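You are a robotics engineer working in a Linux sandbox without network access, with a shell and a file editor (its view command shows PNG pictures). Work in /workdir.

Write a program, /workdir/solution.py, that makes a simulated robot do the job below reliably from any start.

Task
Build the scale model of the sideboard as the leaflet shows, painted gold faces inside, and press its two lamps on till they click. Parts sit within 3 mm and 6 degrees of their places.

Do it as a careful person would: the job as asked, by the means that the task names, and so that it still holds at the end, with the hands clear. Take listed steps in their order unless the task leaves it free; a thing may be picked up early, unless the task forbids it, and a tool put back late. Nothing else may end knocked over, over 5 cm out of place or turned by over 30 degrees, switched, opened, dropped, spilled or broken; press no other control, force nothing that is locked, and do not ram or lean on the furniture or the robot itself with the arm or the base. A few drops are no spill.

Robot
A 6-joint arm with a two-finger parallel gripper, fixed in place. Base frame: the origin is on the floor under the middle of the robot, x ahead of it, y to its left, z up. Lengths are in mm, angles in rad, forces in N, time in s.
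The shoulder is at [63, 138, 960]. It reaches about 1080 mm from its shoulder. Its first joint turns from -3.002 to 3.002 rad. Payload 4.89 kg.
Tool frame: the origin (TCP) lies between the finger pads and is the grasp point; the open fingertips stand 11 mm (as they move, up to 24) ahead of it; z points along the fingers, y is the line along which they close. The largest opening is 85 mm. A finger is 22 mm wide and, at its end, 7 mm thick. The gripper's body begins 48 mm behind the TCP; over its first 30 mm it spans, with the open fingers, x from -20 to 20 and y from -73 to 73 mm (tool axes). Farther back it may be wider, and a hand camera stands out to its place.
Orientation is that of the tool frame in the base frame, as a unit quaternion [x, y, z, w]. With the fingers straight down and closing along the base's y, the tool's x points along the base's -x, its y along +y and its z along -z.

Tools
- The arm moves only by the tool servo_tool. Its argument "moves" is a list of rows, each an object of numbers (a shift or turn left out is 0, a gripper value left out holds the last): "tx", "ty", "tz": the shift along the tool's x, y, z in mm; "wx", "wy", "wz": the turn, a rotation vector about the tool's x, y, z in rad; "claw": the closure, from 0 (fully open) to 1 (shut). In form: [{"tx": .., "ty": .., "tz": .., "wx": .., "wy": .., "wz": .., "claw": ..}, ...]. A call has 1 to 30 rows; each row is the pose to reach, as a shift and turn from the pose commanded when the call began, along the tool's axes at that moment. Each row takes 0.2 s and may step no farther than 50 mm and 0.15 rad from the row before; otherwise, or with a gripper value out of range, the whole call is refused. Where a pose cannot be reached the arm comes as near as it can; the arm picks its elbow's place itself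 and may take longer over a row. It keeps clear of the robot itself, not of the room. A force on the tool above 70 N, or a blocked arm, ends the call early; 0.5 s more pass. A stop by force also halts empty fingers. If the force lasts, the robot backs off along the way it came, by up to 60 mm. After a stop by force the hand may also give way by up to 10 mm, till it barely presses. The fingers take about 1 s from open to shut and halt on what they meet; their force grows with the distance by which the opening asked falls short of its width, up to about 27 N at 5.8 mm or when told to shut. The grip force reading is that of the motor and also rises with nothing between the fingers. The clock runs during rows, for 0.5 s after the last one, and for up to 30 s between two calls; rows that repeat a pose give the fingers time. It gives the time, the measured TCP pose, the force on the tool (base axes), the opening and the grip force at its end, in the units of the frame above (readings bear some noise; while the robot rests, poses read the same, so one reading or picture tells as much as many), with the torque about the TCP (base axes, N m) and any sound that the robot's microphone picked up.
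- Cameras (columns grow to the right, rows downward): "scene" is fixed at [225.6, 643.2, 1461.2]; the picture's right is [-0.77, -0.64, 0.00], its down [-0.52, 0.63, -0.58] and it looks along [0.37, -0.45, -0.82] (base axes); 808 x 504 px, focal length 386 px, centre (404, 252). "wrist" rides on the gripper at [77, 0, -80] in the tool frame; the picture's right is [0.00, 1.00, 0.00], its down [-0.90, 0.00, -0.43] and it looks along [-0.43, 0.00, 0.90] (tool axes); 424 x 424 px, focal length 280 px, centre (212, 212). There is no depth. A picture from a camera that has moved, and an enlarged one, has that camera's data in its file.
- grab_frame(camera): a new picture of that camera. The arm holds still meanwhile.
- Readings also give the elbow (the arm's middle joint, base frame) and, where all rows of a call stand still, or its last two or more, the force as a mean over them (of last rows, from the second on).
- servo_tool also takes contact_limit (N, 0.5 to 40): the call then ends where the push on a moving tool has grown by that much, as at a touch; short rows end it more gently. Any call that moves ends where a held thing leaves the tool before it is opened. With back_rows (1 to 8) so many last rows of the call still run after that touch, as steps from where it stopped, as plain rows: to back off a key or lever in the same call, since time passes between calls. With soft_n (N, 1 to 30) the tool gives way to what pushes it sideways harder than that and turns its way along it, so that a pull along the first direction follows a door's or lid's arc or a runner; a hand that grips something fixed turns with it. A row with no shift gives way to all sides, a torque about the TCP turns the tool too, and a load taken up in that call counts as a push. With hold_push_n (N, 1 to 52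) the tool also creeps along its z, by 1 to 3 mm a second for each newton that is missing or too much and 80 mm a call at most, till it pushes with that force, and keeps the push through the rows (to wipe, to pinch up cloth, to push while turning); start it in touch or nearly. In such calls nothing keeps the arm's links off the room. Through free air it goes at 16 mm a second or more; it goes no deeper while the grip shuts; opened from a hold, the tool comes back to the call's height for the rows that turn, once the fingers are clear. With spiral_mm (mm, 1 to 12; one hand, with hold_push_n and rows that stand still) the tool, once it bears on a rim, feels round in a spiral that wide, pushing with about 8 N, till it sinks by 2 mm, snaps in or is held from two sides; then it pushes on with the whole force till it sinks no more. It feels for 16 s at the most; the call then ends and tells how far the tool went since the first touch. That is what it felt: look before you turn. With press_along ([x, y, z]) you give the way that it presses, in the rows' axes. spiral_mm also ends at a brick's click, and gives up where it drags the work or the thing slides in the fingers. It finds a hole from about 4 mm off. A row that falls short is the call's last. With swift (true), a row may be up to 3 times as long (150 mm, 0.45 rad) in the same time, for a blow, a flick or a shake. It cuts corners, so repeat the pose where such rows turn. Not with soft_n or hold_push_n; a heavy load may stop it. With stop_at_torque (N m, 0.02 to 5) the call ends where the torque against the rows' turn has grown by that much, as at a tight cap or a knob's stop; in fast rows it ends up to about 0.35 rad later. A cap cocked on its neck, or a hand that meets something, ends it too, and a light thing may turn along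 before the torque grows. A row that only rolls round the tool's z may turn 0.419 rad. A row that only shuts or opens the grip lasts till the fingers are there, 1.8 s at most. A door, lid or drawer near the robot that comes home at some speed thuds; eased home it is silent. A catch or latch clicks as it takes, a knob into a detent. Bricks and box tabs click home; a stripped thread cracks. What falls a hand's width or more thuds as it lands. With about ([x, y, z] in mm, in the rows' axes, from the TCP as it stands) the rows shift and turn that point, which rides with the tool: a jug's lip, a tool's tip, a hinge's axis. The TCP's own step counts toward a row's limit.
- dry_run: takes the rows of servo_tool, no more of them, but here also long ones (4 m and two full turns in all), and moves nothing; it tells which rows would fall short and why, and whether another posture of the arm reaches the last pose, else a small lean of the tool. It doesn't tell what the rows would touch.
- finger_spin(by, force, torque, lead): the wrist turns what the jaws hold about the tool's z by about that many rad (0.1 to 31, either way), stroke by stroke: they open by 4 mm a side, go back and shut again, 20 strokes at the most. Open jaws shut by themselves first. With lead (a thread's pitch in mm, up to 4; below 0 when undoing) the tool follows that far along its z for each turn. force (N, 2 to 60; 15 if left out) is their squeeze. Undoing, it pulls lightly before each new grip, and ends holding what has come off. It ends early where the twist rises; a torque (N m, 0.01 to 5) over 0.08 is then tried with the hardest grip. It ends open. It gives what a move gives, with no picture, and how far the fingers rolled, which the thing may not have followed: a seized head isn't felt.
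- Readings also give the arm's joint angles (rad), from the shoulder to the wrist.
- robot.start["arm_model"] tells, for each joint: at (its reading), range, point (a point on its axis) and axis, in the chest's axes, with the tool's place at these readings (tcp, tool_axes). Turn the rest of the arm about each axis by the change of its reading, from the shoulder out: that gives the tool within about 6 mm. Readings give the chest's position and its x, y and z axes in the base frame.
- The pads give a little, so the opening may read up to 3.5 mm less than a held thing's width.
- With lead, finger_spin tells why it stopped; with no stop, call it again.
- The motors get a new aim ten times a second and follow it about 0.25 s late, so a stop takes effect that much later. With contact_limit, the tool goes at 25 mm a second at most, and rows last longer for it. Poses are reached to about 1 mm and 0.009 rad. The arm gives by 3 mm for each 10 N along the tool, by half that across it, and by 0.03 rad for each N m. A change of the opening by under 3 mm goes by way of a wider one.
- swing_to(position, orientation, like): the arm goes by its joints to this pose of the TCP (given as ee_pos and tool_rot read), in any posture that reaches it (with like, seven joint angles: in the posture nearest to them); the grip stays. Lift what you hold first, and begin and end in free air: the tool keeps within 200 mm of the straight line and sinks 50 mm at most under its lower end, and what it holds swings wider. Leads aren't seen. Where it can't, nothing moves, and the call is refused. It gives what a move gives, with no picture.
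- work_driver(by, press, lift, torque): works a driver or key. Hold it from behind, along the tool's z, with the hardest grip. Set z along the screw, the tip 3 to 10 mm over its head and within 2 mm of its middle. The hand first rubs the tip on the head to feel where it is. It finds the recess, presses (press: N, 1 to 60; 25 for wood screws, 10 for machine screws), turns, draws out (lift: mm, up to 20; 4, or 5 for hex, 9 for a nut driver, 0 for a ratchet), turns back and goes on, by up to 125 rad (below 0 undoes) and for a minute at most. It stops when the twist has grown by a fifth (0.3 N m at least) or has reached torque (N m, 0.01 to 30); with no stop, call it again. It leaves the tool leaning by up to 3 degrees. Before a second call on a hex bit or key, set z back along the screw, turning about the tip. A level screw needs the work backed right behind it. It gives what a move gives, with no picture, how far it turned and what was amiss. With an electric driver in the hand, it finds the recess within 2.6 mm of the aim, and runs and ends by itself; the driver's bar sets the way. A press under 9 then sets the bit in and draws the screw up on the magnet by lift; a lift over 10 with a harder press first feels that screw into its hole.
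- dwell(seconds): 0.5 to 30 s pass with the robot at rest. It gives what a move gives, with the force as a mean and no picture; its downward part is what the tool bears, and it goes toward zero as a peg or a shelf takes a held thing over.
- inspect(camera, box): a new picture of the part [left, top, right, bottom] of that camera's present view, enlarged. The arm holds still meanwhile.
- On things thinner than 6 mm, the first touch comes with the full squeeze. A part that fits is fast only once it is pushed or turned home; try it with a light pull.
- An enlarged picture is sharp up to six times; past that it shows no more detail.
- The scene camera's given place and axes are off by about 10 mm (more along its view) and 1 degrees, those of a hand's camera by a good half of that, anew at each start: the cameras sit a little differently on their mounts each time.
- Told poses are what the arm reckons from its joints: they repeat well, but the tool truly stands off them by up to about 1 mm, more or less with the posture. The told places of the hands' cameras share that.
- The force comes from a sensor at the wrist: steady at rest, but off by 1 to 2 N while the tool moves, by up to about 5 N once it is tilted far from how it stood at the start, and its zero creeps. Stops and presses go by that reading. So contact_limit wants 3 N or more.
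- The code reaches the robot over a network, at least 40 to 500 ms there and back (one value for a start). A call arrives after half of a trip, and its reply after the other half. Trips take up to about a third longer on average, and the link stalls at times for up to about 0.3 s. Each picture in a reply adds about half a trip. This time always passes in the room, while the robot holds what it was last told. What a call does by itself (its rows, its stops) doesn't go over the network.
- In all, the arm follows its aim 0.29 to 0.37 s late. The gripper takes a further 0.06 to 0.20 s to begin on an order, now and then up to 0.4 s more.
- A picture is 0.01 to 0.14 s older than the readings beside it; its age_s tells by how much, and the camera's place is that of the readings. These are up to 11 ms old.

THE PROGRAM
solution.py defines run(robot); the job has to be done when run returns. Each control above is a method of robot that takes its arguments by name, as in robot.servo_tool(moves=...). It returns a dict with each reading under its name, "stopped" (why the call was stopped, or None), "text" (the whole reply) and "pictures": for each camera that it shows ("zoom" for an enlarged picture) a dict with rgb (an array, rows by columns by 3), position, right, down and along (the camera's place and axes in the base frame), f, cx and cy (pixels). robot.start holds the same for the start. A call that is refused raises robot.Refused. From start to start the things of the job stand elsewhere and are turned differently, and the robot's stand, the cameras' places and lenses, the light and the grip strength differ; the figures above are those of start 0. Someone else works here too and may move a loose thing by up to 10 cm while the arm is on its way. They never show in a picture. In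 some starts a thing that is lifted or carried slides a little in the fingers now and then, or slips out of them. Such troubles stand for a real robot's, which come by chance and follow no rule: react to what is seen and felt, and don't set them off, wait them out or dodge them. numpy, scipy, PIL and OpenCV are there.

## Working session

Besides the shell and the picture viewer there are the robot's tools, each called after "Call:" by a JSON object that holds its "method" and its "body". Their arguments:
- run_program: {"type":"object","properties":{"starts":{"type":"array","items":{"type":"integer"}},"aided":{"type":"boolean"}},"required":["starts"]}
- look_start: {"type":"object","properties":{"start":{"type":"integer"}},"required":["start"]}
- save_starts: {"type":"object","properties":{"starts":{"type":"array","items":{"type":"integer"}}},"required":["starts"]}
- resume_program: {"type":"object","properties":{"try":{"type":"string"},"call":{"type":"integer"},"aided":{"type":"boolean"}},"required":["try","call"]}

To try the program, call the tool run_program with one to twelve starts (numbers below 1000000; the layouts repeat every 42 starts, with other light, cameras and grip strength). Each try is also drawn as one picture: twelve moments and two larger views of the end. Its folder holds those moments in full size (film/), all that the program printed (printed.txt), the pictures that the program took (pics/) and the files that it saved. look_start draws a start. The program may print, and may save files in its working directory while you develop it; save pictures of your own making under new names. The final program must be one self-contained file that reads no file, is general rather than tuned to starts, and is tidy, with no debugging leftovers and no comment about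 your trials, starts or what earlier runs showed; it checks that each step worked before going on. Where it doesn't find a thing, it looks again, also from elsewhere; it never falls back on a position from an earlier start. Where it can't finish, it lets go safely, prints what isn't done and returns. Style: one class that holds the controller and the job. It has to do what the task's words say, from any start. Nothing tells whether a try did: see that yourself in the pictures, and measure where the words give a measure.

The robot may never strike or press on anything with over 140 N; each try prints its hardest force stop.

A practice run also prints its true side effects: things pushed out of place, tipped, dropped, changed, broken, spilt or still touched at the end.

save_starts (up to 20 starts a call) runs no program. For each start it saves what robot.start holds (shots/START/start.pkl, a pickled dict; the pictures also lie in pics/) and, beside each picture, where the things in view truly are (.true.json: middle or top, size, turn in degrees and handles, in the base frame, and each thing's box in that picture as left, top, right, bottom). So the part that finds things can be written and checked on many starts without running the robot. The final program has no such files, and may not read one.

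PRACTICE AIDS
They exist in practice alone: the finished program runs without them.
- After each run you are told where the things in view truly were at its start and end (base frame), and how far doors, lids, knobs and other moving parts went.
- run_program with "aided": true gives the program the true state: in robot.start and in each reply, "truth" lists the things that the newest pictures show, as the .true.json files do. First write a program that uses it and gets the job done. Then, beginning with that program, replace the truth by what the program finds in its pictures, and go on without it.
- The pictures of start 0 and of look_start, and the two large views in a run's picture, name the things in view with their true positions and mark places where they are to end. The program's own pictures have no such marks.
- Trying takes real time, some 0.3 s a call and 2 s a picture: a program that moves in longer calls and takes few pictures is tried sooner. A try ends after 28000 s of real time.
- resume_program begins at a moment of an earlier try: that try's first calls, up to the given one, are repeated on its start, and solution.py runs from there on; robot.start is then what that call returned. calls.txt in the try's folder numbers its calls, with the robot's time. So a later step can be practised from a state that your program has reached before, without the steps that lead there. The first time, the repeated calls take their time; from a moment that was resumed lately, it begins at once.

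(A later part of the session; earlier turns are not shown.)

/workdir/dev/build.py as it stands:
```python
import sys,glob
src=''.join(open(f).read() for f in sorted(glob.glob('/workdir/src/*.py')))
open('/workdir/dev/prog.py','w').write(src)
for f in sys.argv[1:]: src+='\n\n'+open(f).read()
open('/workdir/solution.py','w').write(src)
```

```bash
cd /workdir; ls; wc -l src/*.py; cat dev/h_cfg.py
```

```text
dev
pics
runs
shots
solution.py
src
start0
   324 src/a_model.py
   252 src/b_arm.py
   209 src/c_eyes.py
   164 src/d_fit.py
   173 src/e_survey.py
   167 src/f_find.py
   126 src/g_plan.py
   330 src/h_hands.py
   115 src/i_job.py
  1860 total
DROP_P={'back panel':1}
STOP_AT='left door'
```

```bash
cd /workdir; python3 dev/build.py dev/h_dbg.py; time python3 dev/replay.py 020_start5 28; tail -3 /tmp/rep/detail.txt; ls; ls runs 2>/dev/null | tail -20
```

```text
 seated divider v27 True [0.73, 0.72] [0.2 -0.1 0.5] true-est [0. 0.5 0.] tilt 0/0 t 0
end panel #65 (5, ([0. , 0. , 64.4]), (-1.0), 0.0, 'base')
 pre v28 0.72 [229.6 84.5 15.9 89.6 0.1]
dev
pics
runs
shots
solution.py
src
start0
025_start17
025_start18
025_start19
025_start55
026_start17
027_start17
028_start42
028_start43
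028_start44
028_start45
029_start46
029_start47
029_start48
029_start49
030_start47
031_start47
032_start50
032_start51
032_start52
032_start53
real	0m41.178s
user	0m40.825s
sys	0m0.416s
```

```bash
cd /workdir; cat src/a_model.py src/b_arm.py
```

```text
"""Builds the scale model of the sideboard from its kit, in the leaflet's order.

Poses are 4 x 4 matrices in the robot's base frame; lengths are in mm. Every thing is a
few boxes. The same boxes serve to find it in the pictures and to keep the hand clear of it.
"""
import contextlib
import functools
import itertools
from types import SimpleNamespace

import cv2
import numpy as np
from scipy.ndimage import gaussian_filter1d
from scipy.optimize import least_squares
from scipy.spatial.transform import Rotation

X, Y, Z = np.eye(3)


def unit(v):
    return v / np.linalg.norm(v, axis=-1, keepdims=True)


def shift(x=0.0, y=0.0, z=0.0):
    pose = np.eye(4)
    pose[:3, 3] = x, y, z
    return pose


def turn(axis, degrees):
    pose = np.eye(4)
    pose[:3, :3] = Rotation.from_rotvec(np.radians(degrees) * axis).as_matrix()
    return pose


def frame(origin, x, z):
    """The pose with this origin and z axis whose x axis is nearest to x."""
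    z = unit(z)
    x = unit(x - z * (x @ z))
    return np.vstack([np.column_stack([x, np.cross(z, x), z, origin]), [0, 0, 0, 1]])


def from_twist(twist):
    """The pose of a shift (mm) and a rotation vector (rad)."""
    pose = shift(*twist[:3])
    pose[:3, :3] = Rotation.from_rotvec(twist[3:]).as_matrix()
    return pose


def to_twist(pose):
    return np.r_[pose[:3, 3], Rotation.from_matrix(pose[:3, :3]).as_rotvec()]


def inv(pose):
    return np.linalg.inv(pose)


def apply(pose, points):
    return np.asarray(points, float) @ pose[:3, :3].T + pose[:3, 3]


def box(xs, ys, zs, pose=np.eye(4)):
    """A box as (pose of its middle, half sizes). A single number stands for -n to n."""
    low, high = np.array([sorted((-s, s) if np.isscalar(s) else s) for s in (xs, ys, zs)], float).T
    return pose @ shift(*(low + high) / 2), (high - low) / 2


def drum(radius, zs):
    """An upright cylinder made of boxes."""
    return [box(0.98 * radius, 0.26 * radius, zs, turn(Z, a)) for a in range(0, 180, 30)]


def panel(width, tab):
    """A panel standing on its shoulder, tab below, gold face to +y."""
    return [box(width / 2, 2.5, (0, PANEL_HEIGHT)), box(tab / 2, 2.5, (-TAB, 0))]


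def polygon(corners):
    corners = np.array(corners, float)
    return list(zip(corners, np.roll(corners, -1, 0)))


def rectangle(x, y, half_x, half_y, z):
    return polygon([(x + i * half_x, y + j * half_y, z) for i, j in ((-1, -1), (1, -1), (1, 1), (-1, 1))])


def circle(radius, z, x=0.0, sides=36):
    return polygon([(x + radius * np.cos(a), radius * np.sin(a), z) for a in np.arange(sides) * 2 * np.pi / sides])


def flanks(*profile):
    """The two sides of a round thing with these radii and heights, as seen from its x axis."""
    return [line for side in (1, -1) for line in polygon([(0, side * radius, z) for radius, z in profile])[:-1]]


def corners_of(pose, half):
    return apply(pose, half * np.array(list(itertools.product((-1, 1), repeat=3))))


def edges_of(boxes):
    pairs = [(i, i + bit) for i in range(8) for bit in (1, 2, 4) if not i & bit]
    return [(corners[i], corners[j]) for corners in itertools.starmap(corners_of, boxes) for i, j in pairs]


# ---- the kit
BENCH_HEIGHT = 740.0
DECK, PANEL_HEIGHT, TAB, LEDGE, RACK = 52.0, 62.0, 10.0, 26.0, 16.0
END_X, SIDE_Y, PEG_X, DOOR_XS = 125.4, 27.4, 92.0, (-96.3, -32.1, 32.1, 96.3)
LIP, PEG, SHADE, SHADE_TOP = 9.0, 7.0, 22.0, 88.0
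DOORS = ("left door", "right door")
PANELS = ("divider", "end panel", "back panel") + DOORS
RACKS = ("door rack", "shelf board", "end rack", "back rack")
LEAFLET_LEAN = turn(X, -29.5)
SHAPES = {
    "base": [box(131.5, 33.5, (DECK - 12, DECK)), box(150, 55, (0, 15)), box(105, 25, (15, DECK - 12))],
    "divider": panel(49, 34) + [box(21, 7.5, (LEDGE - 5, LEDGE))],
    "end panel": panel(49, 34) + [box(21, (2.5, 7.5), (LEDGE - 5, LEDGE))],
    "back panel": panel(256, 200),
    "left door": panel(63, 48) + [box((16, 27), (-4.5, -2.5), (55, 58.7))],
    "right door": panel(63, 48) + [box((-27, -16), (-4.5, -2.5), (55, 58.7))],
    "shelf": [box(59.5, 22.5, (0, 5))],
    "top": [box(129, 30, (0, 5)), box(122, 24, (-LIP, 0))]
           + [box((x - 2.3, x + 2.3), 2.3, (5, 5 + PEG)) for x in (-PEG_X, PEG_X)],
    "lamp": drum(SHADE, (60, SHADE_TOP)) + drum(10, (0, 10)) + [box(3.5, 3.5, (10, 60))],
    "door rack": [box(105, 59.5, (0, RACK))],
    "end rack": [box(84.5, 35, (0, RACK))],
    "back rack": [box(134, 18, (0, RACK))],
    "shelf board": [box(89, 64.5, (0, 6)), box((-56, -34), 45, (6, 15)), box((34, 56), 45, (6, 15))],
    "leaflet": [box(210, (0, 2), (0, 303), LEAFLET_LEAN), box(210, (105, 185), (0, 180))],
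    "bench": [box(2000, 2000, (-100, 0))],
}
LINES = {kind: edges_of(boxes) for kind, boxes in SHAPES.items()} | {
    "base": rectangle(0, 0, 150, 55, 15) + rectangle(0, 0, 131.5, 33.5, DECK)
            + rectangle(-62.75, 0, 59.15, 23.6, DECK + 0.3) + rectangle(62.75, 0, 59.15, 23.6, DECK + 0.3),
    "shelf board": edges_of(SHAPES["shelf board"][:1]),
    "leaflet": polygon(apply(LEAFLET_LEAN, [(-210, 0, 0), (210, 0, 0), (210, 0, 303), (-210, 0, 303)])),
    "top": edges_of(SHAPES["top"][:2])
           + [line for x in (-PEG_X, PEG_X) for line in circle(1.25, 5 + PEG, x, 24) + circle(2.5, 5, x, 16)],
    "lamp": circle(SHADE, SHADE_TOP) + circle(SHADE, 60) + circle(10, 0)
            + flanks((SHADE, 60), (SHADE, SHADE_TOP)) + flanks((10, 0), (10.3, 10), (5.2, 27), (5.2, 32), (8, 54)),
}
# What each rack holds (None is an empty slot), and its slots' places and turns.
RACK_SLOTS = {"door rack": (2 * DOORS, [(33, -40, 0), (-65, -40, 0), (-33, 40, 0), (65, 40, 0)]),
              "end rack": (("end panel", "end panel", None), [(-62.5, 0, 90), (0, 0, 90), (62.5, 0, 90)]),
              "back rack": (("back panel",), [(0, 0, 0)])}


def spots(xs, ys, zs):
    return np.array(list(itertools.product(*(np.atleast_1d(s) for s in (xs, ys, zs)))), float)


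def faces(width, outside):
    xs, zs = np.linspace(-0.35, 0.35, 5) * width, (8, 14, 34, 42, 48)
    return [("gold", Y, spots(xs, 2.5, zs)), (outside, -Y, spots(xs, -2.5, zs))]


def lying(width, *paints):
    """How a panel shows from above when it lies on one face or the other."""
    return [(paint, width, PANEL_HEIGHT, 10, turn(X, side) @ shift(0, -np.sign(side) * 2.5, -PANEL_HEIGHT / 2))
            for paint, side in zip(paints, (90, -90))]


# The paints on each thing: which way each faces, and spots that show it.
PAINTS = {
    "divider": faces(49, "gold") + [("wood", side * Y, spots((-10, -5, 0, 5, 10), side * 2.5, (-4, -6))) for side in (1, -1)],
    "end panel": faces(49, "green"),
    "back panel": faces(256, "green"),
    "left door": faces(63, "green") + [("warm", -Y, spots((18, 20, 21.5, 23, 25), -4.5, 57))],
    "right door": faces(63, "green") + [("warm", -Y, spots((-18, -20, -21.5, -23, -25), -4.5, 57))],
    "shelf": [("gold", side * Z, spots(np.linspace(-50, 50, 7), (-15, 0, 15), 2.5 + 2.5 * side)) for side in (1, -1)],
    "top": [("sheen", Z, spots(np.linspace(-120, 120, 9), (-20, 20), 5)),
            ("warm", -Z, spots(np.linspace(-110, 110, 9), (-15, 15), -LIP))],
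    "lamp": [("linen", side * Z, spots((-12, 0, 12), (-12, 12), 74 + 14 * side)) for side in (1, -1)]
            + [("linen", side, SHADE * side + spots(0, 0, (66, 74, 82))) for side in (X, Y, -X, -Y)],
}
# How each thing shows from above: a patch's paint, length, breadth and height, and the thing's pose from it.
PATCHES = {
    "base": [("warm on green", 244, 47, DECK, shift(z=-DECK))],
    "door rack": [("coloured", 210, 119, RACK, shift(z=-RACK))],
    "end rack": [("coloured", 169, 70, RACK, shift(z=-RACK))],
    "back rack": [("coloured", 268, 50, RACK, shift(0, -7, -RACK))],
    "shelf board": [("coloured", 178, 129, 6, shift(z=-6))],
    "shelf": [("gold", 119, 45, 20, shift(z=-5))],
    "top": [("sheen", 258, 60, LIP + 5, shift(z=-5))],
    "lamp": [("cream", 39, 39, SHADE_TOP, shift(z=-SHADE_TOP))],
    "divider": lying(49, "gold"),
    "end panel": lying(49, "gold", "sheen"),
    "back panel": lying(256, "gold", "sheen"),
    "left door": lying(63, "gold", "sheen"),
    "right door": lying(63, "gold", "sheen"),
}
# The leaflet's steps: each part and its place on the base, whose front is to -y.
STEPS = [("divider", shift(0, 0, DECK) @ turn(Z, 90))]
STEPS += [("end panel", shift(side * END_X, 0, DECK) @ turn(Z, side * 90)) for side in (-1, 1)]
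STEPS += [("shelf", shift(side * END_X / 2, 0, DECK + LEDGE)) for side in (-1, 1)]
STEPS += [("back panel", shift(0, SIDE_Y, DECK) @ turn(Z, 180))]
STEPS += [(kind, shift(x, -SIDE_Y, DECK)) for first, kind in enumerate(DOORS) for x in DOOR_XS[first::2]]
STEPS += [("top", shift(0, 0, DECK + PANEL_HEIGHT))]
STEPS += [("lamp", shift(x, 0, DECK + PANEL_HEIGHT + 5.5)) for x in (PEG_X, -PEG_X)]
# The way by which a part comes in, as poses from its place; the first is where the hand takes aim.
FROM_OUTSIDE = [shift(0, -8, TAB + 6), shift(0, -0.4, TAB + 6)]
ENTRIES = {"divider": [shift(z=TAB + 5)], "end panel": [shift(z=TAB + 5)], "back panel": FROM_OUTSIDE,
           "left door": FROM_OUTSIDE, "right door": FROM_OUTSIDE, "top": [shift(z=LIP + 5)], "lamp": [shift(z=PEG + 4)],
           "shelf": [shift(z=z) @ turn(Y, tilt) for z, tilt in ((60, 18), (23, 18), (16.5, 12), (10, 6), (4, 0))]}
# The turns about its upright axis that leave a part as it was.
SPINS = {"divider": (0, 180), "shelf": (0, 180), "top": (0, 180), "lamp": tuple(range(0, 360, 45))}
# How far (degrees) a part is tipped from upright in each way that it rests on the bench; a ledge props a panel up.
RESTING_TILTS = {kind: (90, -90) for kind in PANELS} | {"divider": (98, -98), "end panel": (90, -98), "lamp": (0, 78.6)}
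# The back panel lying on the model with its top edge over the front, where a finger can get under it.
PERCHES = [shift(0, 16, DECK + PANEL_HEIGHT + 2.5) @ turn(X, 90) @ turn(Z, spin) for spin in (0, 180)]
# How far off a rough guess of a part's pose may be: three shifts (mm) and three turns (degrees).
ANY_WAY = (10, 10, 9, 10, 7, 10)
# The same for the model, as long as nothing has moved it.
UNMOVED = (0.6, 0.6, 0.05, 0.01, 0.01, 0.3)


@functools.cache
def outline(kind):
    """Points along the edges that pictures show of a thing, and the edges' directions there."""
    starts, ends = np.array(LINES[kind]).transpose(1, 0, 2)
    lengths = np.linalg.norm(ends - starts, axis=1)
    counts = np.maximum(np.ceil(lengths * 400 / lengths.sum()), np.clip(lengths // 1.6, 1, 3)).astype(int)
    index = np.repeat(np.arange(len(counts)), counts)
    along = np.concatenate([(np.arange(count) + 0.5) / count for count in counts])
    return starts[index] + along[:, None] * (ends - starts)[index], unit(ends - starts)[index]


# ---- the robot
SHOULDER = np.array([60.0, 0.0, 960.0])
UPPER_ARM, FOREARM, SIDE_OFFSET, WRIST_OFFSET, HAND_LENGTH = 425.0, 392.0, 127.0, 100.0, 242.0
JOINT_LOW = np.array([-2.8, -1.0, 0.3, -0.6, 0.68, -2.95])
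JOINT_HIGH = np.array([2.8, 1.7, 2.65, 4.3, 2.46, 2.95])
OPEN, STAND_OFF = 85.3, 42.0
CAMERA_MOUNT = frame([77.0, 0.0, -79.5], Y, np.array([-0.4303, 0.0, 0.9027]))


def finger_tip(width):
    """How far the fingertips stand ahead of the TCP at this opening."""
    return np.sqrt(57.5 ** 2 - (width / 2 - 5.7) ** 2) - 33.0


def hand_boxes(width):
    """The hand in the tool frame: first the two pads and their backs, then the rest."""
    h, tip = width / 2, finger_tip(width)
    pairs = [(11, (h, h + 7.5), (tip - 38, tip)),
             (7, (h + 7.5, h + 14), (tip - 42, tip - 6.5)),
             (13.5, (h, h + 33), (tip - 60, tip - 39)),
             (19.5, (min(h + 2, 10), max(h + 34, 58)), (-70, tip - 58)),
             (13.5, (10, 72), (-95, -62))]
    boxes = [box(x, (side * y[0], side * y[1]), z) for x, y, z in pairs for side in (-1, 1)]
    return boxes + [box(20, 43, (-105, -48)), box(36, 36, (-200, -100)), box((-56, -32), 14, (-124, -83)),
                    box((36, 72), 8, (-128, -104)), box((63, 104), 18, (-124, -78))]


@functools.cache
def holds(kind):
    """The ways to grip a part, the cheapest first.

    Each has the part's width there, the tool's pose in the part's frame while it holds the part and while it
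    comes to it, and the opening that it comes with. Only an exact one is good enough to fit the part with.
    """
    def hold(width, pose, cost):
        return SimpleNamespace(width=width, pose=pose, approach=pose, opening=width + 12, cost=cost, exact=True)

    def by_middle(width, point, across, lean, short=0):
        """The pads' middle is on the point, or stops this far short of it."""
        pose = frame(point, np.cross(across, -Z), -Z) @ turn(Y, lean)
        return hold(width, pose @ shift(z=11 - finger_tip(width) - short), abs(lean) / 8 + short / 2)

    def by_corner(width, point, across, along, lean, inward, cost):
        """The fingertips reach inward as far as the point."""
        pose = frame(point, np.cross(across, along), along) @ turn(Y, lean)
        aside = -11 * np.sign(round(pose[:3, 0] @ inward, 6))
        return hold(width, pose @ shift(aside, 0, -finger_tip(width)), cost)

    def askew(span, middle, across, inward, lean, skew):
        """Across a flat part that lies aslant, with the fingertips level with its lower edge."""
        sine, cosine = np.abs(turn(X, skew)[2, 1:3])
        across, inward = apply(turn(X, skew), [across, inward])
        way = by_corner(span * cosine + 5 * sine, middle + (span / 2 * sine + 1.5) * inward, across, inward, lean, inward,
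                        9 + abs(lean) / 15 + abs(skew) / 15)
        way.exact = False
        return way

    ways, signs, pinch = [], (1, -1), (PANEL_HEIGHT - 11) * Z
    if kind == "back panel":
        ways += [by_middle(5, pinch - side * 30 * X, side * Y, lean) for side in signs for lean in (27, 20)]
        for side, skew in itertools.product(signs, (35, -35)):
            scoop = by_middle(5, pinch, side * Y, 0)
            scoop.approach = shift(z=52) @ turn(X, skew) @ shift(z=-52) @ scoop.pose
            scoop.opening, scoop.cost, scoop.exact = 34, 12, False
            ways.append(scoop)
    elif kind in PANELS:
        ways += [by_middle(5, pinch, side * Y, lean) for side in signs for lean in (0, 9, -9, 18, -18, 27, -27)]
        for side, way, lean, height, past in itertools.product(
                signs, signs, (38, 44, 50, 57, 65, 78, 90, 105, 120, 140), (36, 48, 24), (2.5, 0.8, -0.8)):
            inward, cost = side * way * Y, 6 + abs(height - 36) / 10 - 0.7 * past
            ways.append(by_corner(2 * SHAPES[kind][0][1][0], (2.5 + past) * inward + height * Z, side * X, -Z,
                                  way * lean, inward, cost))
    if kind in PANELS:
        span, middle = PANEL_HEIGHT + TAB, (PANEL_HEIGHT - TAB) / 2 * Z
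        for side, inward, lean in itertools.product((Z, -Z), (Y, -Y), (0, 15, -15, 35, -35, 55, -55)):
            ways += [by_corner(span, middle + (2.5 + past) * inward, side, inward, lean, inward,
                               7 + abs(lean) / 15 - past / 2) for past in (5, 2, -0.8)]
            ways += [askew(span, middle, side, inward, lean, skew) for skew in (8, -8, 16, -16, 24, -24) if abs(lean) < 40]
    if kind == "shelf":
        ways += [by_corner(45, [x, 0, -past], side * Y, -Z, lean, -Z, abs(lean) / 8 + abs(x) / 10 - 1.5 * past)
                 for side in signs for lean in (0, 12, -12, 22, -22) for x in (0, 20, -20) for past in (6.5, 3, -0.8)]
        ways += [askew(45, 2.5 * Z, side * Y, -Z, lean, way * skew)
                 for side in signs for way in signs for lean in (0, 25, -25) for skew in (10, 20, 30, 40)]
    if kind == "top":
        ways += [by_corner(60, [-side * x, 0, -past], side * Y, -Z, 0, -Z, abs(x - 32) / 16 - 1.5 * past)
                 for side in signs for x in (32, 0, 60) for past in (5, -0.8)]
        ways += [askew(60, 2.5 * Z, side * Y, -Z, 0, skew) for side in signs for skew in (15, -15, 28, -28)]
    if kind == "lamp":
        ways += [by_middle(2 * SHADE, (SHADE_TOP - 14) * Z, apply(turn(Z, spin), Y), side * lean, short)
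                 for spin in range(0, 360, 15) for side in signs
                 for lean, short in ((0, 0), (12, 0), (25, 0), (45, 5), (60, 5), (80, 5), (100, 5), (125, 12), (140, 12))]
    return sorted(ways, key=lambda way: way.cost)


class Trouble(Exception):
    """A step did not work out."""


class SideboardBuilder:
    """Drives the arm, keeps a model of the bench and does the job."""

    def __init__(self, robot):
        self.robot = robot
        self.things = []
        self.held = None
        self.hold = None
        self.grasp = None
        self.upright_in_hand = -Z
        self.fumbles = 0
        self.mount_error = np.eye(4)
        self.white = {}
        self.clicks = 0
        self.random = np.random.default_rng(0)
        self.reading_bias = np.zeros(3)
        self.take_reading(robot.start)
        self.tool = self.measured
        self.whole_view = self.make_view(robot.start["pictures"]["wrist"], "wrist")
        self.bench = self.add("bench", shift(z=BENCH_HEIGHT))
        self.base = None
        self.built = []
        self.steps = [SimpleNamespace(kind=kind, seat=seat, part=None, done=False, tries=0, failures=0, checks=0,
                                      clicks=0, meddled=False) for kind, seat in STEPS]
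        self.slots = []
        self.bare_spots = []

    # ------------------------------------------------------------------ world model

    def add(self, kind, pose):
        """A new thing. It is sure once it has been seen well where it is, and lost while it may be anywhere."""
        thing = SimpleNamespace(kind=kind, pose=pose, taken_from=pose, sure=False, lost=False,
                                dead_ends=[], failed_holds=[], nudges=[])
        self.things.append(thing)
        return thing

    def of_kind(self, *kinds):
        return [thing for thing in self.things if thing.kind in kinds]

    @staticmethod
    def boxes_of(things):
        return [(thing.pose @ pose, half) for thing in things for pose, half in SHAPES[thing.kind]]

    @staticmethod
    def middle(thing):
        return apply(thing.pose, SHAPES[thing.kind][0][0][:3, 3])

    def others(self, *left_out):
        return [thing for thing in self.things if not thing.lost and all(thing is not other for other in left_out)]

    @staticmethod
    def skin(boxes, spacing):
        """Points all over the surfaces of boxes."""
        points = []
        for pose, half in boxes:
            axes = [np.linspace(-h, h, int(np.ceil(2 * h / spacing)) + 1) for h in half]
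            grid = np.stack(np.meshgrid(*axes), -1).reshape(-1, 3)
            points.append(apply(pose, grid[(np.abs(grid) > half - 1e-6).any(1)]))
        return np.concatenate(points)

    @staticmethod
    def distance(points, boxes, enough=40.0):
        """Each point's signed distance to the nearest box, up to `enough`."""
        nearest, columns = np.full(len(points), enough), np.ascontiguousarray(points.T)
        poses, halves = np.reshape([pose for pose, _ in boxes], (-1, 4, 4)), np.reshape([h for _, h in boxes], (-1, 3, 1))
        middles, spans = poses[:, :3, 3], (np.abs(poses[:, :3, :3]) @ halves)[..., 0] + enough
        near = ((middles - spans < columns.max(1)) & (middles + spans > columns.min(1))).all(1)
        for pose, half in zip(poses[near], halves[near]):
            out = np.abs(pose[:3, :3].T @ (columns - pose[:3, 3:])) - half
            nearest = np.minimum(nearest, np.sqrt((np.maximum(out, 0) ** 2).sum(0)) + np.minimum(out.max(0), 0))
        return nearest

    @functools.cache
    def hand_cloud(self, width):
        """Points of the hand in the tool frame, and the margin that each wants."""
        boxes = hand_boxes(width)
        fine, coarse = self.skin(boxes[:4], 4.5), self.skin(boxes[4:], 12)
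        return np.concatenate([fine, coarse]), np.r_[np.zeros(len(fine)), np.full(len(coarse), 5.0)]

    def loaded_cloud(self, width):
        points, margins = self.hand_cloud(round(width))
        if not self.held:
            return points, margins
        load = apply(self.grasp, self.skin(SHAPES[self.held.kind], 5))
        return np.concatenate([points, load]), np.r_[margins, np.zeros(len(load))]

    def clearance(self, tool, cloud, boxes):
        """The least room that the hand and the wrist have at this tool pose."""
        points, margins = cloud
        wrist = tool[:3, 3] - HAND_LENGTH * tool[:3, 2]
        first = self.first_joint(wrist)
        side = np.array([-np.sin(first), np.cos(first), 0])
        second = wrist + WRIST_OFFSET * unit(np.cross(side, tool[:3, 2]))
        housings = np.array([wrist, (wrist + second) / 2, second, second - SIDE_OFFSET * side])
        return min((self.distance(apply(tool, points), boxes) - margins).min(),
                   self.distance(housings, boxes, 120.0).min() - 75)

    # ------------------------------------------------------------------ kinematics

    @staticmethod
    def first_joint(wrist):
        x, y, _ = wrist - SHOULDER
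        return np.arctan2(y, x) - np.arcsin(min(1.0, SIDE_OFFSET / np.hypot(x, y)))

    def joints_for(self, tool):
        """The six joint angles of a tool pose; a stretched arm if it is out of reach."""
        x, z = tool[:3, 0], tool[:3, 2]
        wrist = tool[:3, 3] - HAND_LENGTH * z
        first = self.first_joint(wrist)
        ahead, side = turn(Z, np.degrees(first))[:3, :2].T
        fifth_axis = unit(np.cross(side, z))
        fourth = wrist + WRIST_OFFSET * fifth_axis - SHOULDER
        out, up = fourth @ ahead, fourth[2]
        bend = (out ** 2 + up ** 2 - UPPER_ARM ** 2 - FOREARM ** 2) / (2 * UPPER_ARM * FOREARM)
        elbow = np.arccos(np.clip(bend, -1, 1))
        lean = np.arctan2(out, up) - np.arctan2(FOREARM * np.sin(elbow), UPPER_ARM + FOREARM * np.cos(elbow))
        pitch = np.arctan2(fifth_axis[2], -fifth_axis @ ahead)
        roll = np.arctan2(np.cross(fifth_axis, x) @ z, fifth_axis @ x)
        return np.array([first, lean, elbow, lean + elbow - pitch, np.arccos(np.clip(z @ side, -1, 1)), roll])

    @staticmethod
    def tool_for(joints):
        q = np.degrees(joints)
        return (shift(*SHOULDER) @ turn(Z, q[0]) @ turn(Y, q[1]) @ shift(0, SIDE_OFFSET, UPPER_ARM)
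                @ turn(Y, q[2]) @ shift(z=FOREARM) @ turn(Y, -q[3]) @ shift(WRIST_OFFSET)
                @ turn(X, 90 - q[4]) @ turn(Y, 180) @ turn(Z, q[5]) @ shift(z=HAND_LENGTH))

    def reach_margin(self, *tools):
        """How far (rad) the joints stay inside their comfortable ranges at these poses."""
        joints = np.array([self.joints_for(tool) for tool in tools])
        return np.minimum(joints - JOINT_LOW, JOINT_HIGH - joints).min()

    @staticmethod
    def outward(point):
        """The level direction away from the robot at a point."""
        return unit((point - SHOULDER) * [1, 1, 0])

    # ------------------------------------------------------------------ motion

    def take_reading(self, reading):
        self.reading = reading
        self.width = reading["width"]
        self.clicks += any(sound in str(reading.get("heard")) for sound in ("snap", "click"))
        self.measured = shift(*(np.array(reading["ee_pos"]) + self.reading_bias))
        self.measured[:3, :3] = Rotation.from_quat(reading["tool_rot"]).as_matrix()

    def set_tool(self, tool):
        self.tool = tool
        if self.held:
            self.held.pose = tool @ self.grasp

    def send(self, poses, width=None, **options):
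        """One servo call through these poses. Returns why it stopped early, or None."""
        names = ("tx", "ty", "tz", "wx", "wy", "wz")
        rows = [dict(zip(names, map(float, to_twist(inv(self.tool) @ pose)))) for pose in poses]
        if width is not None:
            for row in rows:
                row["claw"] = float(np.clip(1 - width / OPEN, 0, 1))
        try:
            self.take_reading(self.robot.servo_tool(moves=rows, **options))
        except self.robot.Refused as refusal:
            raise Trouble(f"a move was refused: {refusal}") from refusal
        stopped = self.reading["stopped"]
        if not stopped and "out of reach" in self.reading["text"]:
            stopped = "out of reach"
        astray = np.linalg.norm(self.measured[:3, 3] - poses[-1][:3, 3]) > 4
        self.set_tool(self.measured if stopped or astray else poses[-1])
        if self.held and width is None and self.width < self.hold.width - 3.5:
            part, self.held = self.held, None
            part.sure, part.lost = False, True
            raise Trouble(f"the {part.kind} slipped out of the fingers")
        return stopped

    @staticmethod
    def between(start, goal, step, angle=0.11):
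        """Evenly spaced poses along the straight way, ending with the goal."""
        twist = to_twist(inv(start) @ goal)
        count = int(np.ceil(max(np.linalg.norm(twist[:3]) / step, np.linalg.norm(twist[3:]) / angle, 0.1)))
        return [start @ from_twist(twist * i / count) for i in range(1, count + 1)]

    def follow(self, poses, width=None, **options):
        """Runs through closely spaced poses, in as many calls as that takes."""
        while poses:
            turned = [np.linalg.norm(to_twist(inv(self.tool) @ pose)[3:]) > 1.6 for pose in poses[:30]]
            count = turned.index(True) if any(turned) else 30
            first = self.between(self.tool, poses[0], 48, 0.14)
            stopped = self.send(first + poses[1:count + 1 - len(first)], width, **options)
            if stopped:
                return stopped
            poses = poses[max(1, count + 1 - len(first)):]
        return None

    def slide(self, goal, step=25, width=None, **options):
        return self.follow(self.between(self.tool, goal, step), width, **options)

    def feel(self, goal, limit):
        """Slides to the goal in the arm's own smallest steps (1 mm, half a degree) and stops at a touch."""
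        point = self.grasp[:3, 3] if self.held else np.zeros(3)
        move, half_degree = inv(self.tool) @ goal, np.radians(0.5)
        twist = np.r_[np.zeros(3), np.round(to_twist(move)[3:] / half_degree) * half_degree]
        twist[:3] = np.round(apply(move, point) - apply(from_twist(twist), point))
        return self.slide(self.tool @ from_twist(twist), 5, contact_limit=limit) if twist.any() else None

    def set_width(self, width):
        self.send([self.tool], width)

    def route(self, start, goal, height, pull):
        """Up from the start, over by the joints, down to the goal."""
        corners = [shift(*(Z * (height - pose[2, 3]) - pull * self.outward(pose[:3, 3]))) @ pose
                   for pose in (start, goal)]
        if self.reach_margin(*corners) < -0.05:
            return None
        first, last = (self.joints_for(corner) for corner in corners)
        for count in range(1, 120):
            over = [self.tool_for(first + (last - first) * i / count) for i in range(count + 1)]
            if all(len(self.between(a, b, 40)) == 1 for a, b in zip(over, over[1:])):
                break
        poses = self.between(start, corners[0], 30) + over[1:] + self.between(corners[1], goal, 25)
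        return [pose for before, pose in zip([start] + poses, poses) if not np.allclose(before, pose, atol=1e-3)]

    def travel(self, goal, width=None):
        """Takes the hand and its load to the goal along the lowest route with room to spare."""
        boxes = self.boxes_of(self.others(self.held))
        cloud = self.loaded_cloud(max(self.width, width or 0))
        ends = [(pose[:3, 3], self.clearance(pose, cloud, boxes)) for pose in (self.tool, goal)]
        height = max(self.tool[2, 3], goal[2, 3])
        if np.linalg.norm((goal - self.tool)[:2, 3]) > 40:
            hanging = min((cloud[0] @ pose[2, :3]).min() for pose in (self.tool, goal))
            height = max(height, self.bench.pose[2, 3] + SHADE_TOP + 12 - hanging)
        best, best_spare = None, -np.inf
        for rise, pull in itertools.product((0, 35, 70, 120, 190), (0, 50, 110)):
            poses = self.route(self.tool, goal, height + rise, pull)
            if poses is None:
                continue
            spare = 0.0
            for before, pose in zip([self.tool] + poses, poses):
                for probe in self.between(before, pose, 20):
                    wanted = min([22] + [room - 2 + 0.15 * np.linalg.norm(probe[:3, 3] - end) for end, room in ends])
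                    spare = min(spare, self.clearance(probe, cloud, boxes) - wanted)
                if spare < best_spare:
                    break
            if spare > best_spare:
                best, best_spare = poses, spare
            if spare >= 0:
                break
        if best is None or best_spare < -15:
            raise Trouble("no free way for the hand")
        stopped = self.follow(best or [goal], width)
        if stopped:
            raise Trouble(f"the arm was stopped on its way: {stopped}")
```

```bash
cd /workdir; wc -c src/*.py; wc -l solution.py; cat src/g_plan.py
```

```text
 16301 src/a_model.py
 12565 src/b_arm.py
 12262 src/c_eyes.py
  9735 src/d_fit.py
 10186 src/e_survey.py
 10211 src/f_find.py
  6966 src/g_plan.py
 17824 src/h_hands.py
  5447 src/i_job.py
101497 total
1983 solution.py
    # ------------------------------------------------------------------ planning a move

    def room(self, part, pose, hold, entries=()):
        """The least room for the hand that grips a part at this pose, opens there and comes by these entries."""
        tool = pose @ (hold.pose if entries else hold.approach)
        opened = [tool @ shift(z=-STAND_OFF * share) for share in (1, 0.6, 0.3, 0)]
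        shut = [tool, shift(z=35) @ tool] + [pose @ entry @ hold.pose for entry in entries]
        for width in (hold.width, hold.opening):
            points, margins = self.hand_cloud(width)
            if (apply(tool, points)[:, 2] - margins).min() < self.bench.pose[2, 3] + 0.5:
                return -np.inf
        if self.reach_margin(*opened, *shut) < 0:
            return -np.inf
        boxes, least = self.boxes_of(self.others(part, self.bench)), np.inf
        if part.kind == "top" and pose[2, 3] > self.bench.pose[2, 3] + DECK + PANEL_HEIGHT - 4:
            shut = shut[1:]
        for tools, width in ((opened, hold.opening), (shut, hold.width)):
            for probe in tools:
                least = min(least, self.clearance(probe, self.hand_cloud(width), boxes))
                if least < 0.5:
                    return -np.inf
        return least

    def usable_holds(self, part):
        """The holds that can take a part from where it is, each with the room that it has.

        Those with which the fingertips just touch down beside the part count as having none.
        """
        usable = []
        for hold in holds(part.kind):
            if (part.pose @ hold.approach)[2, 2] < -0.45:
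                if (room := self.room(part, part.pose, hold)) > 0:
                    usable.append((hold, room))
                elif self.room(part, shift(z=1.6) @ part.pose, hold) > 0:
                    usable.append((hold, -4))
        return usable

    def best_move(self, part, usable, targets):
        """The best pair of a hold and a target, each target being (thing, pose from that thing, entries).

        Over the bench a part may be let go a little high, where the fingertips touch first.
        """
        best, best_worth = None, -np.inf
        for (hold, room), target in itertools.product(usable, targets):
            thing, place, entries = target
            pose = shift(z=5 * (thing is self.bench)) @ thing.pose @ place
            tool = pose @ hold.pose
            cost = hold.cost + 2 * sum(failed is hold for failed in part.failed_holds)
            if min(room, 6) - cost <= best_worth or tool[2, 2] > -0.3:
                continue
            cost += 6 * max(0, 0.3 - self.reach_margin(part.pose @ hold.approach, tool))
            cost += 0.3 * abs(self.joints_for(tool)[5])
            if min(room, 6) - cost > best_worth:
                worth = min(room, 6, self.room(part, pose, hold, entries)) - cost
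                if worth > best_worth:
                    best, best_worth = (hold, target), worth
        return best

    def stands(self, part):
        """The free slots in which a panel can be stood upright."""
        free = [(rack, slot) for rack, slot in self.slots
                if (part.kind in RACK_SLOTS[rack.kind][0] or (part.kind in PANELS and rack.kind == "back rack"))
                and all(np.linalg.norm(other.pose[:3, 3] - slot[:3, 3]) > 25 for other in self.others(part, rack))]
        return [(rack, inv(rack.pose) @ slot @ turn(Z, spin), [shift(z=TAB + 5)])
                for rack, slot in free for spin in (0, 180)]

    def rests(self, part, sides):
        """Places on the bare bench where a part can be laid down on these sides, the roomiest and nearest first."""
        places, skin = np.array(self.bare_spots), self.skin(SHAPES[part.kind], 6)
        boxes = self.boxes_of(self.others(part, self.bench))
        stretch = np.abs(np.linalg.norm((places - SHOULDER)[:, :2], axis=1) - 600)
        costs = (0.1 * np.linalg.norm(places - self.middle(part), axis=1) + 0.3 * np.maximum(stretch - 120, 0)
                 - self.distance(places + 10 * Z, boxes, 90.0) - np.minimum(list(map(self.depth_in_bench, places)), 20))
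        for spot, yaw, side in itertools.product(places[np.argsort(costs)[:90:6]], range(0, 360, 30), sides):
            rest = side @ inv(SHAPES[part.kind][0][0])
            pose = shift(*spot - apply(rest, skin)[:, 2].min() * Z) @ turn(Z, yaw) @ rest
            if self.distance(apply(pose, skin), boxes).min() > 20:
                yield self.bench, inv(self.bench.pose) @ pose, [inv(pose) @ shift(z=12) @ pose]

    @staticmethod
    @contextlib.contextmanager
    def imagined(part, pose):
        """Lets a part be at another pose for a while."""
        real, part.pose = part.pose, pose
        try:
            yield
        finally:
            part.pose = real

    def next_move(self, part, seat, usable):
        """The hold and the target that take a part to its seat, or else to where its top edge can be pinched.

        That is a rack, or the model itself: the back panel can lie on it, another can stand in its seat backwards.
        """
        seats = [(self.base, seat @ turn(Z, spin), ENTRIES[part.kind]) for spin in SPINS.get(part.kind, (0,))]
        exact = [(hold, room) for hold, room in usable if hold.exact]
        halfway = []
        if part.kind == "back panel":
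            halfway = [(self.base, perch, [inv(perch) @ shift(z=12) @ perch]) for perch in PERCHES]
        elif part.kind in PANELS and part.pose[2, 2] < 0.9:
            halfway = [(self.base, seat @ turn(Z, 180), [turn(Z, 180) @ entry @ turn(Z, 180) for entry in seats[0][2]])]
        return (self.best_move(part, exact, seats) or self.best_move(part, usable, self.stands(part))
                or self.best_move(part, usable, halfway))

    def plan(self, part, seat):
        """The next move for a part; if need be, first to a place on the bench from which there is one.

        A part that leans on something is else just lifted into the open and left to settle there.
        """
        def moves(sides):
            return filter(None, (self.best_move(part, usable, [target]) for target in self.rests(part, sides)))

        usable = [(self.hold, 6)] if self.held else self.usable_holds(part)
        move = self.next_move(part, seat, usable)
        if move or not usable:
            return move
        spins = (0, 45, 90, 135) if part.kind == "lamp" else (0,)
        sides = [turn(X, tilt) @ turn(Z, spin) for tilt in RESTING_TILTS.get(part.kind, (0,)) for spin in spins]
        for hold, target in itertools.islice(moves(sides), 60):
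            with self.imagined(part, self.bench.pose @ target[1]):
                if self.next_move(part, seat, self.usable_holds(part)):
                    return hold, target
        if self.distance(self.around(part, 0), self.boxes_of(self.others(part, self.bench))).min() < 20:
            return next(moves([shift(*-part.pose[:3, 3]) @ part.pose]), None)
        return None
```

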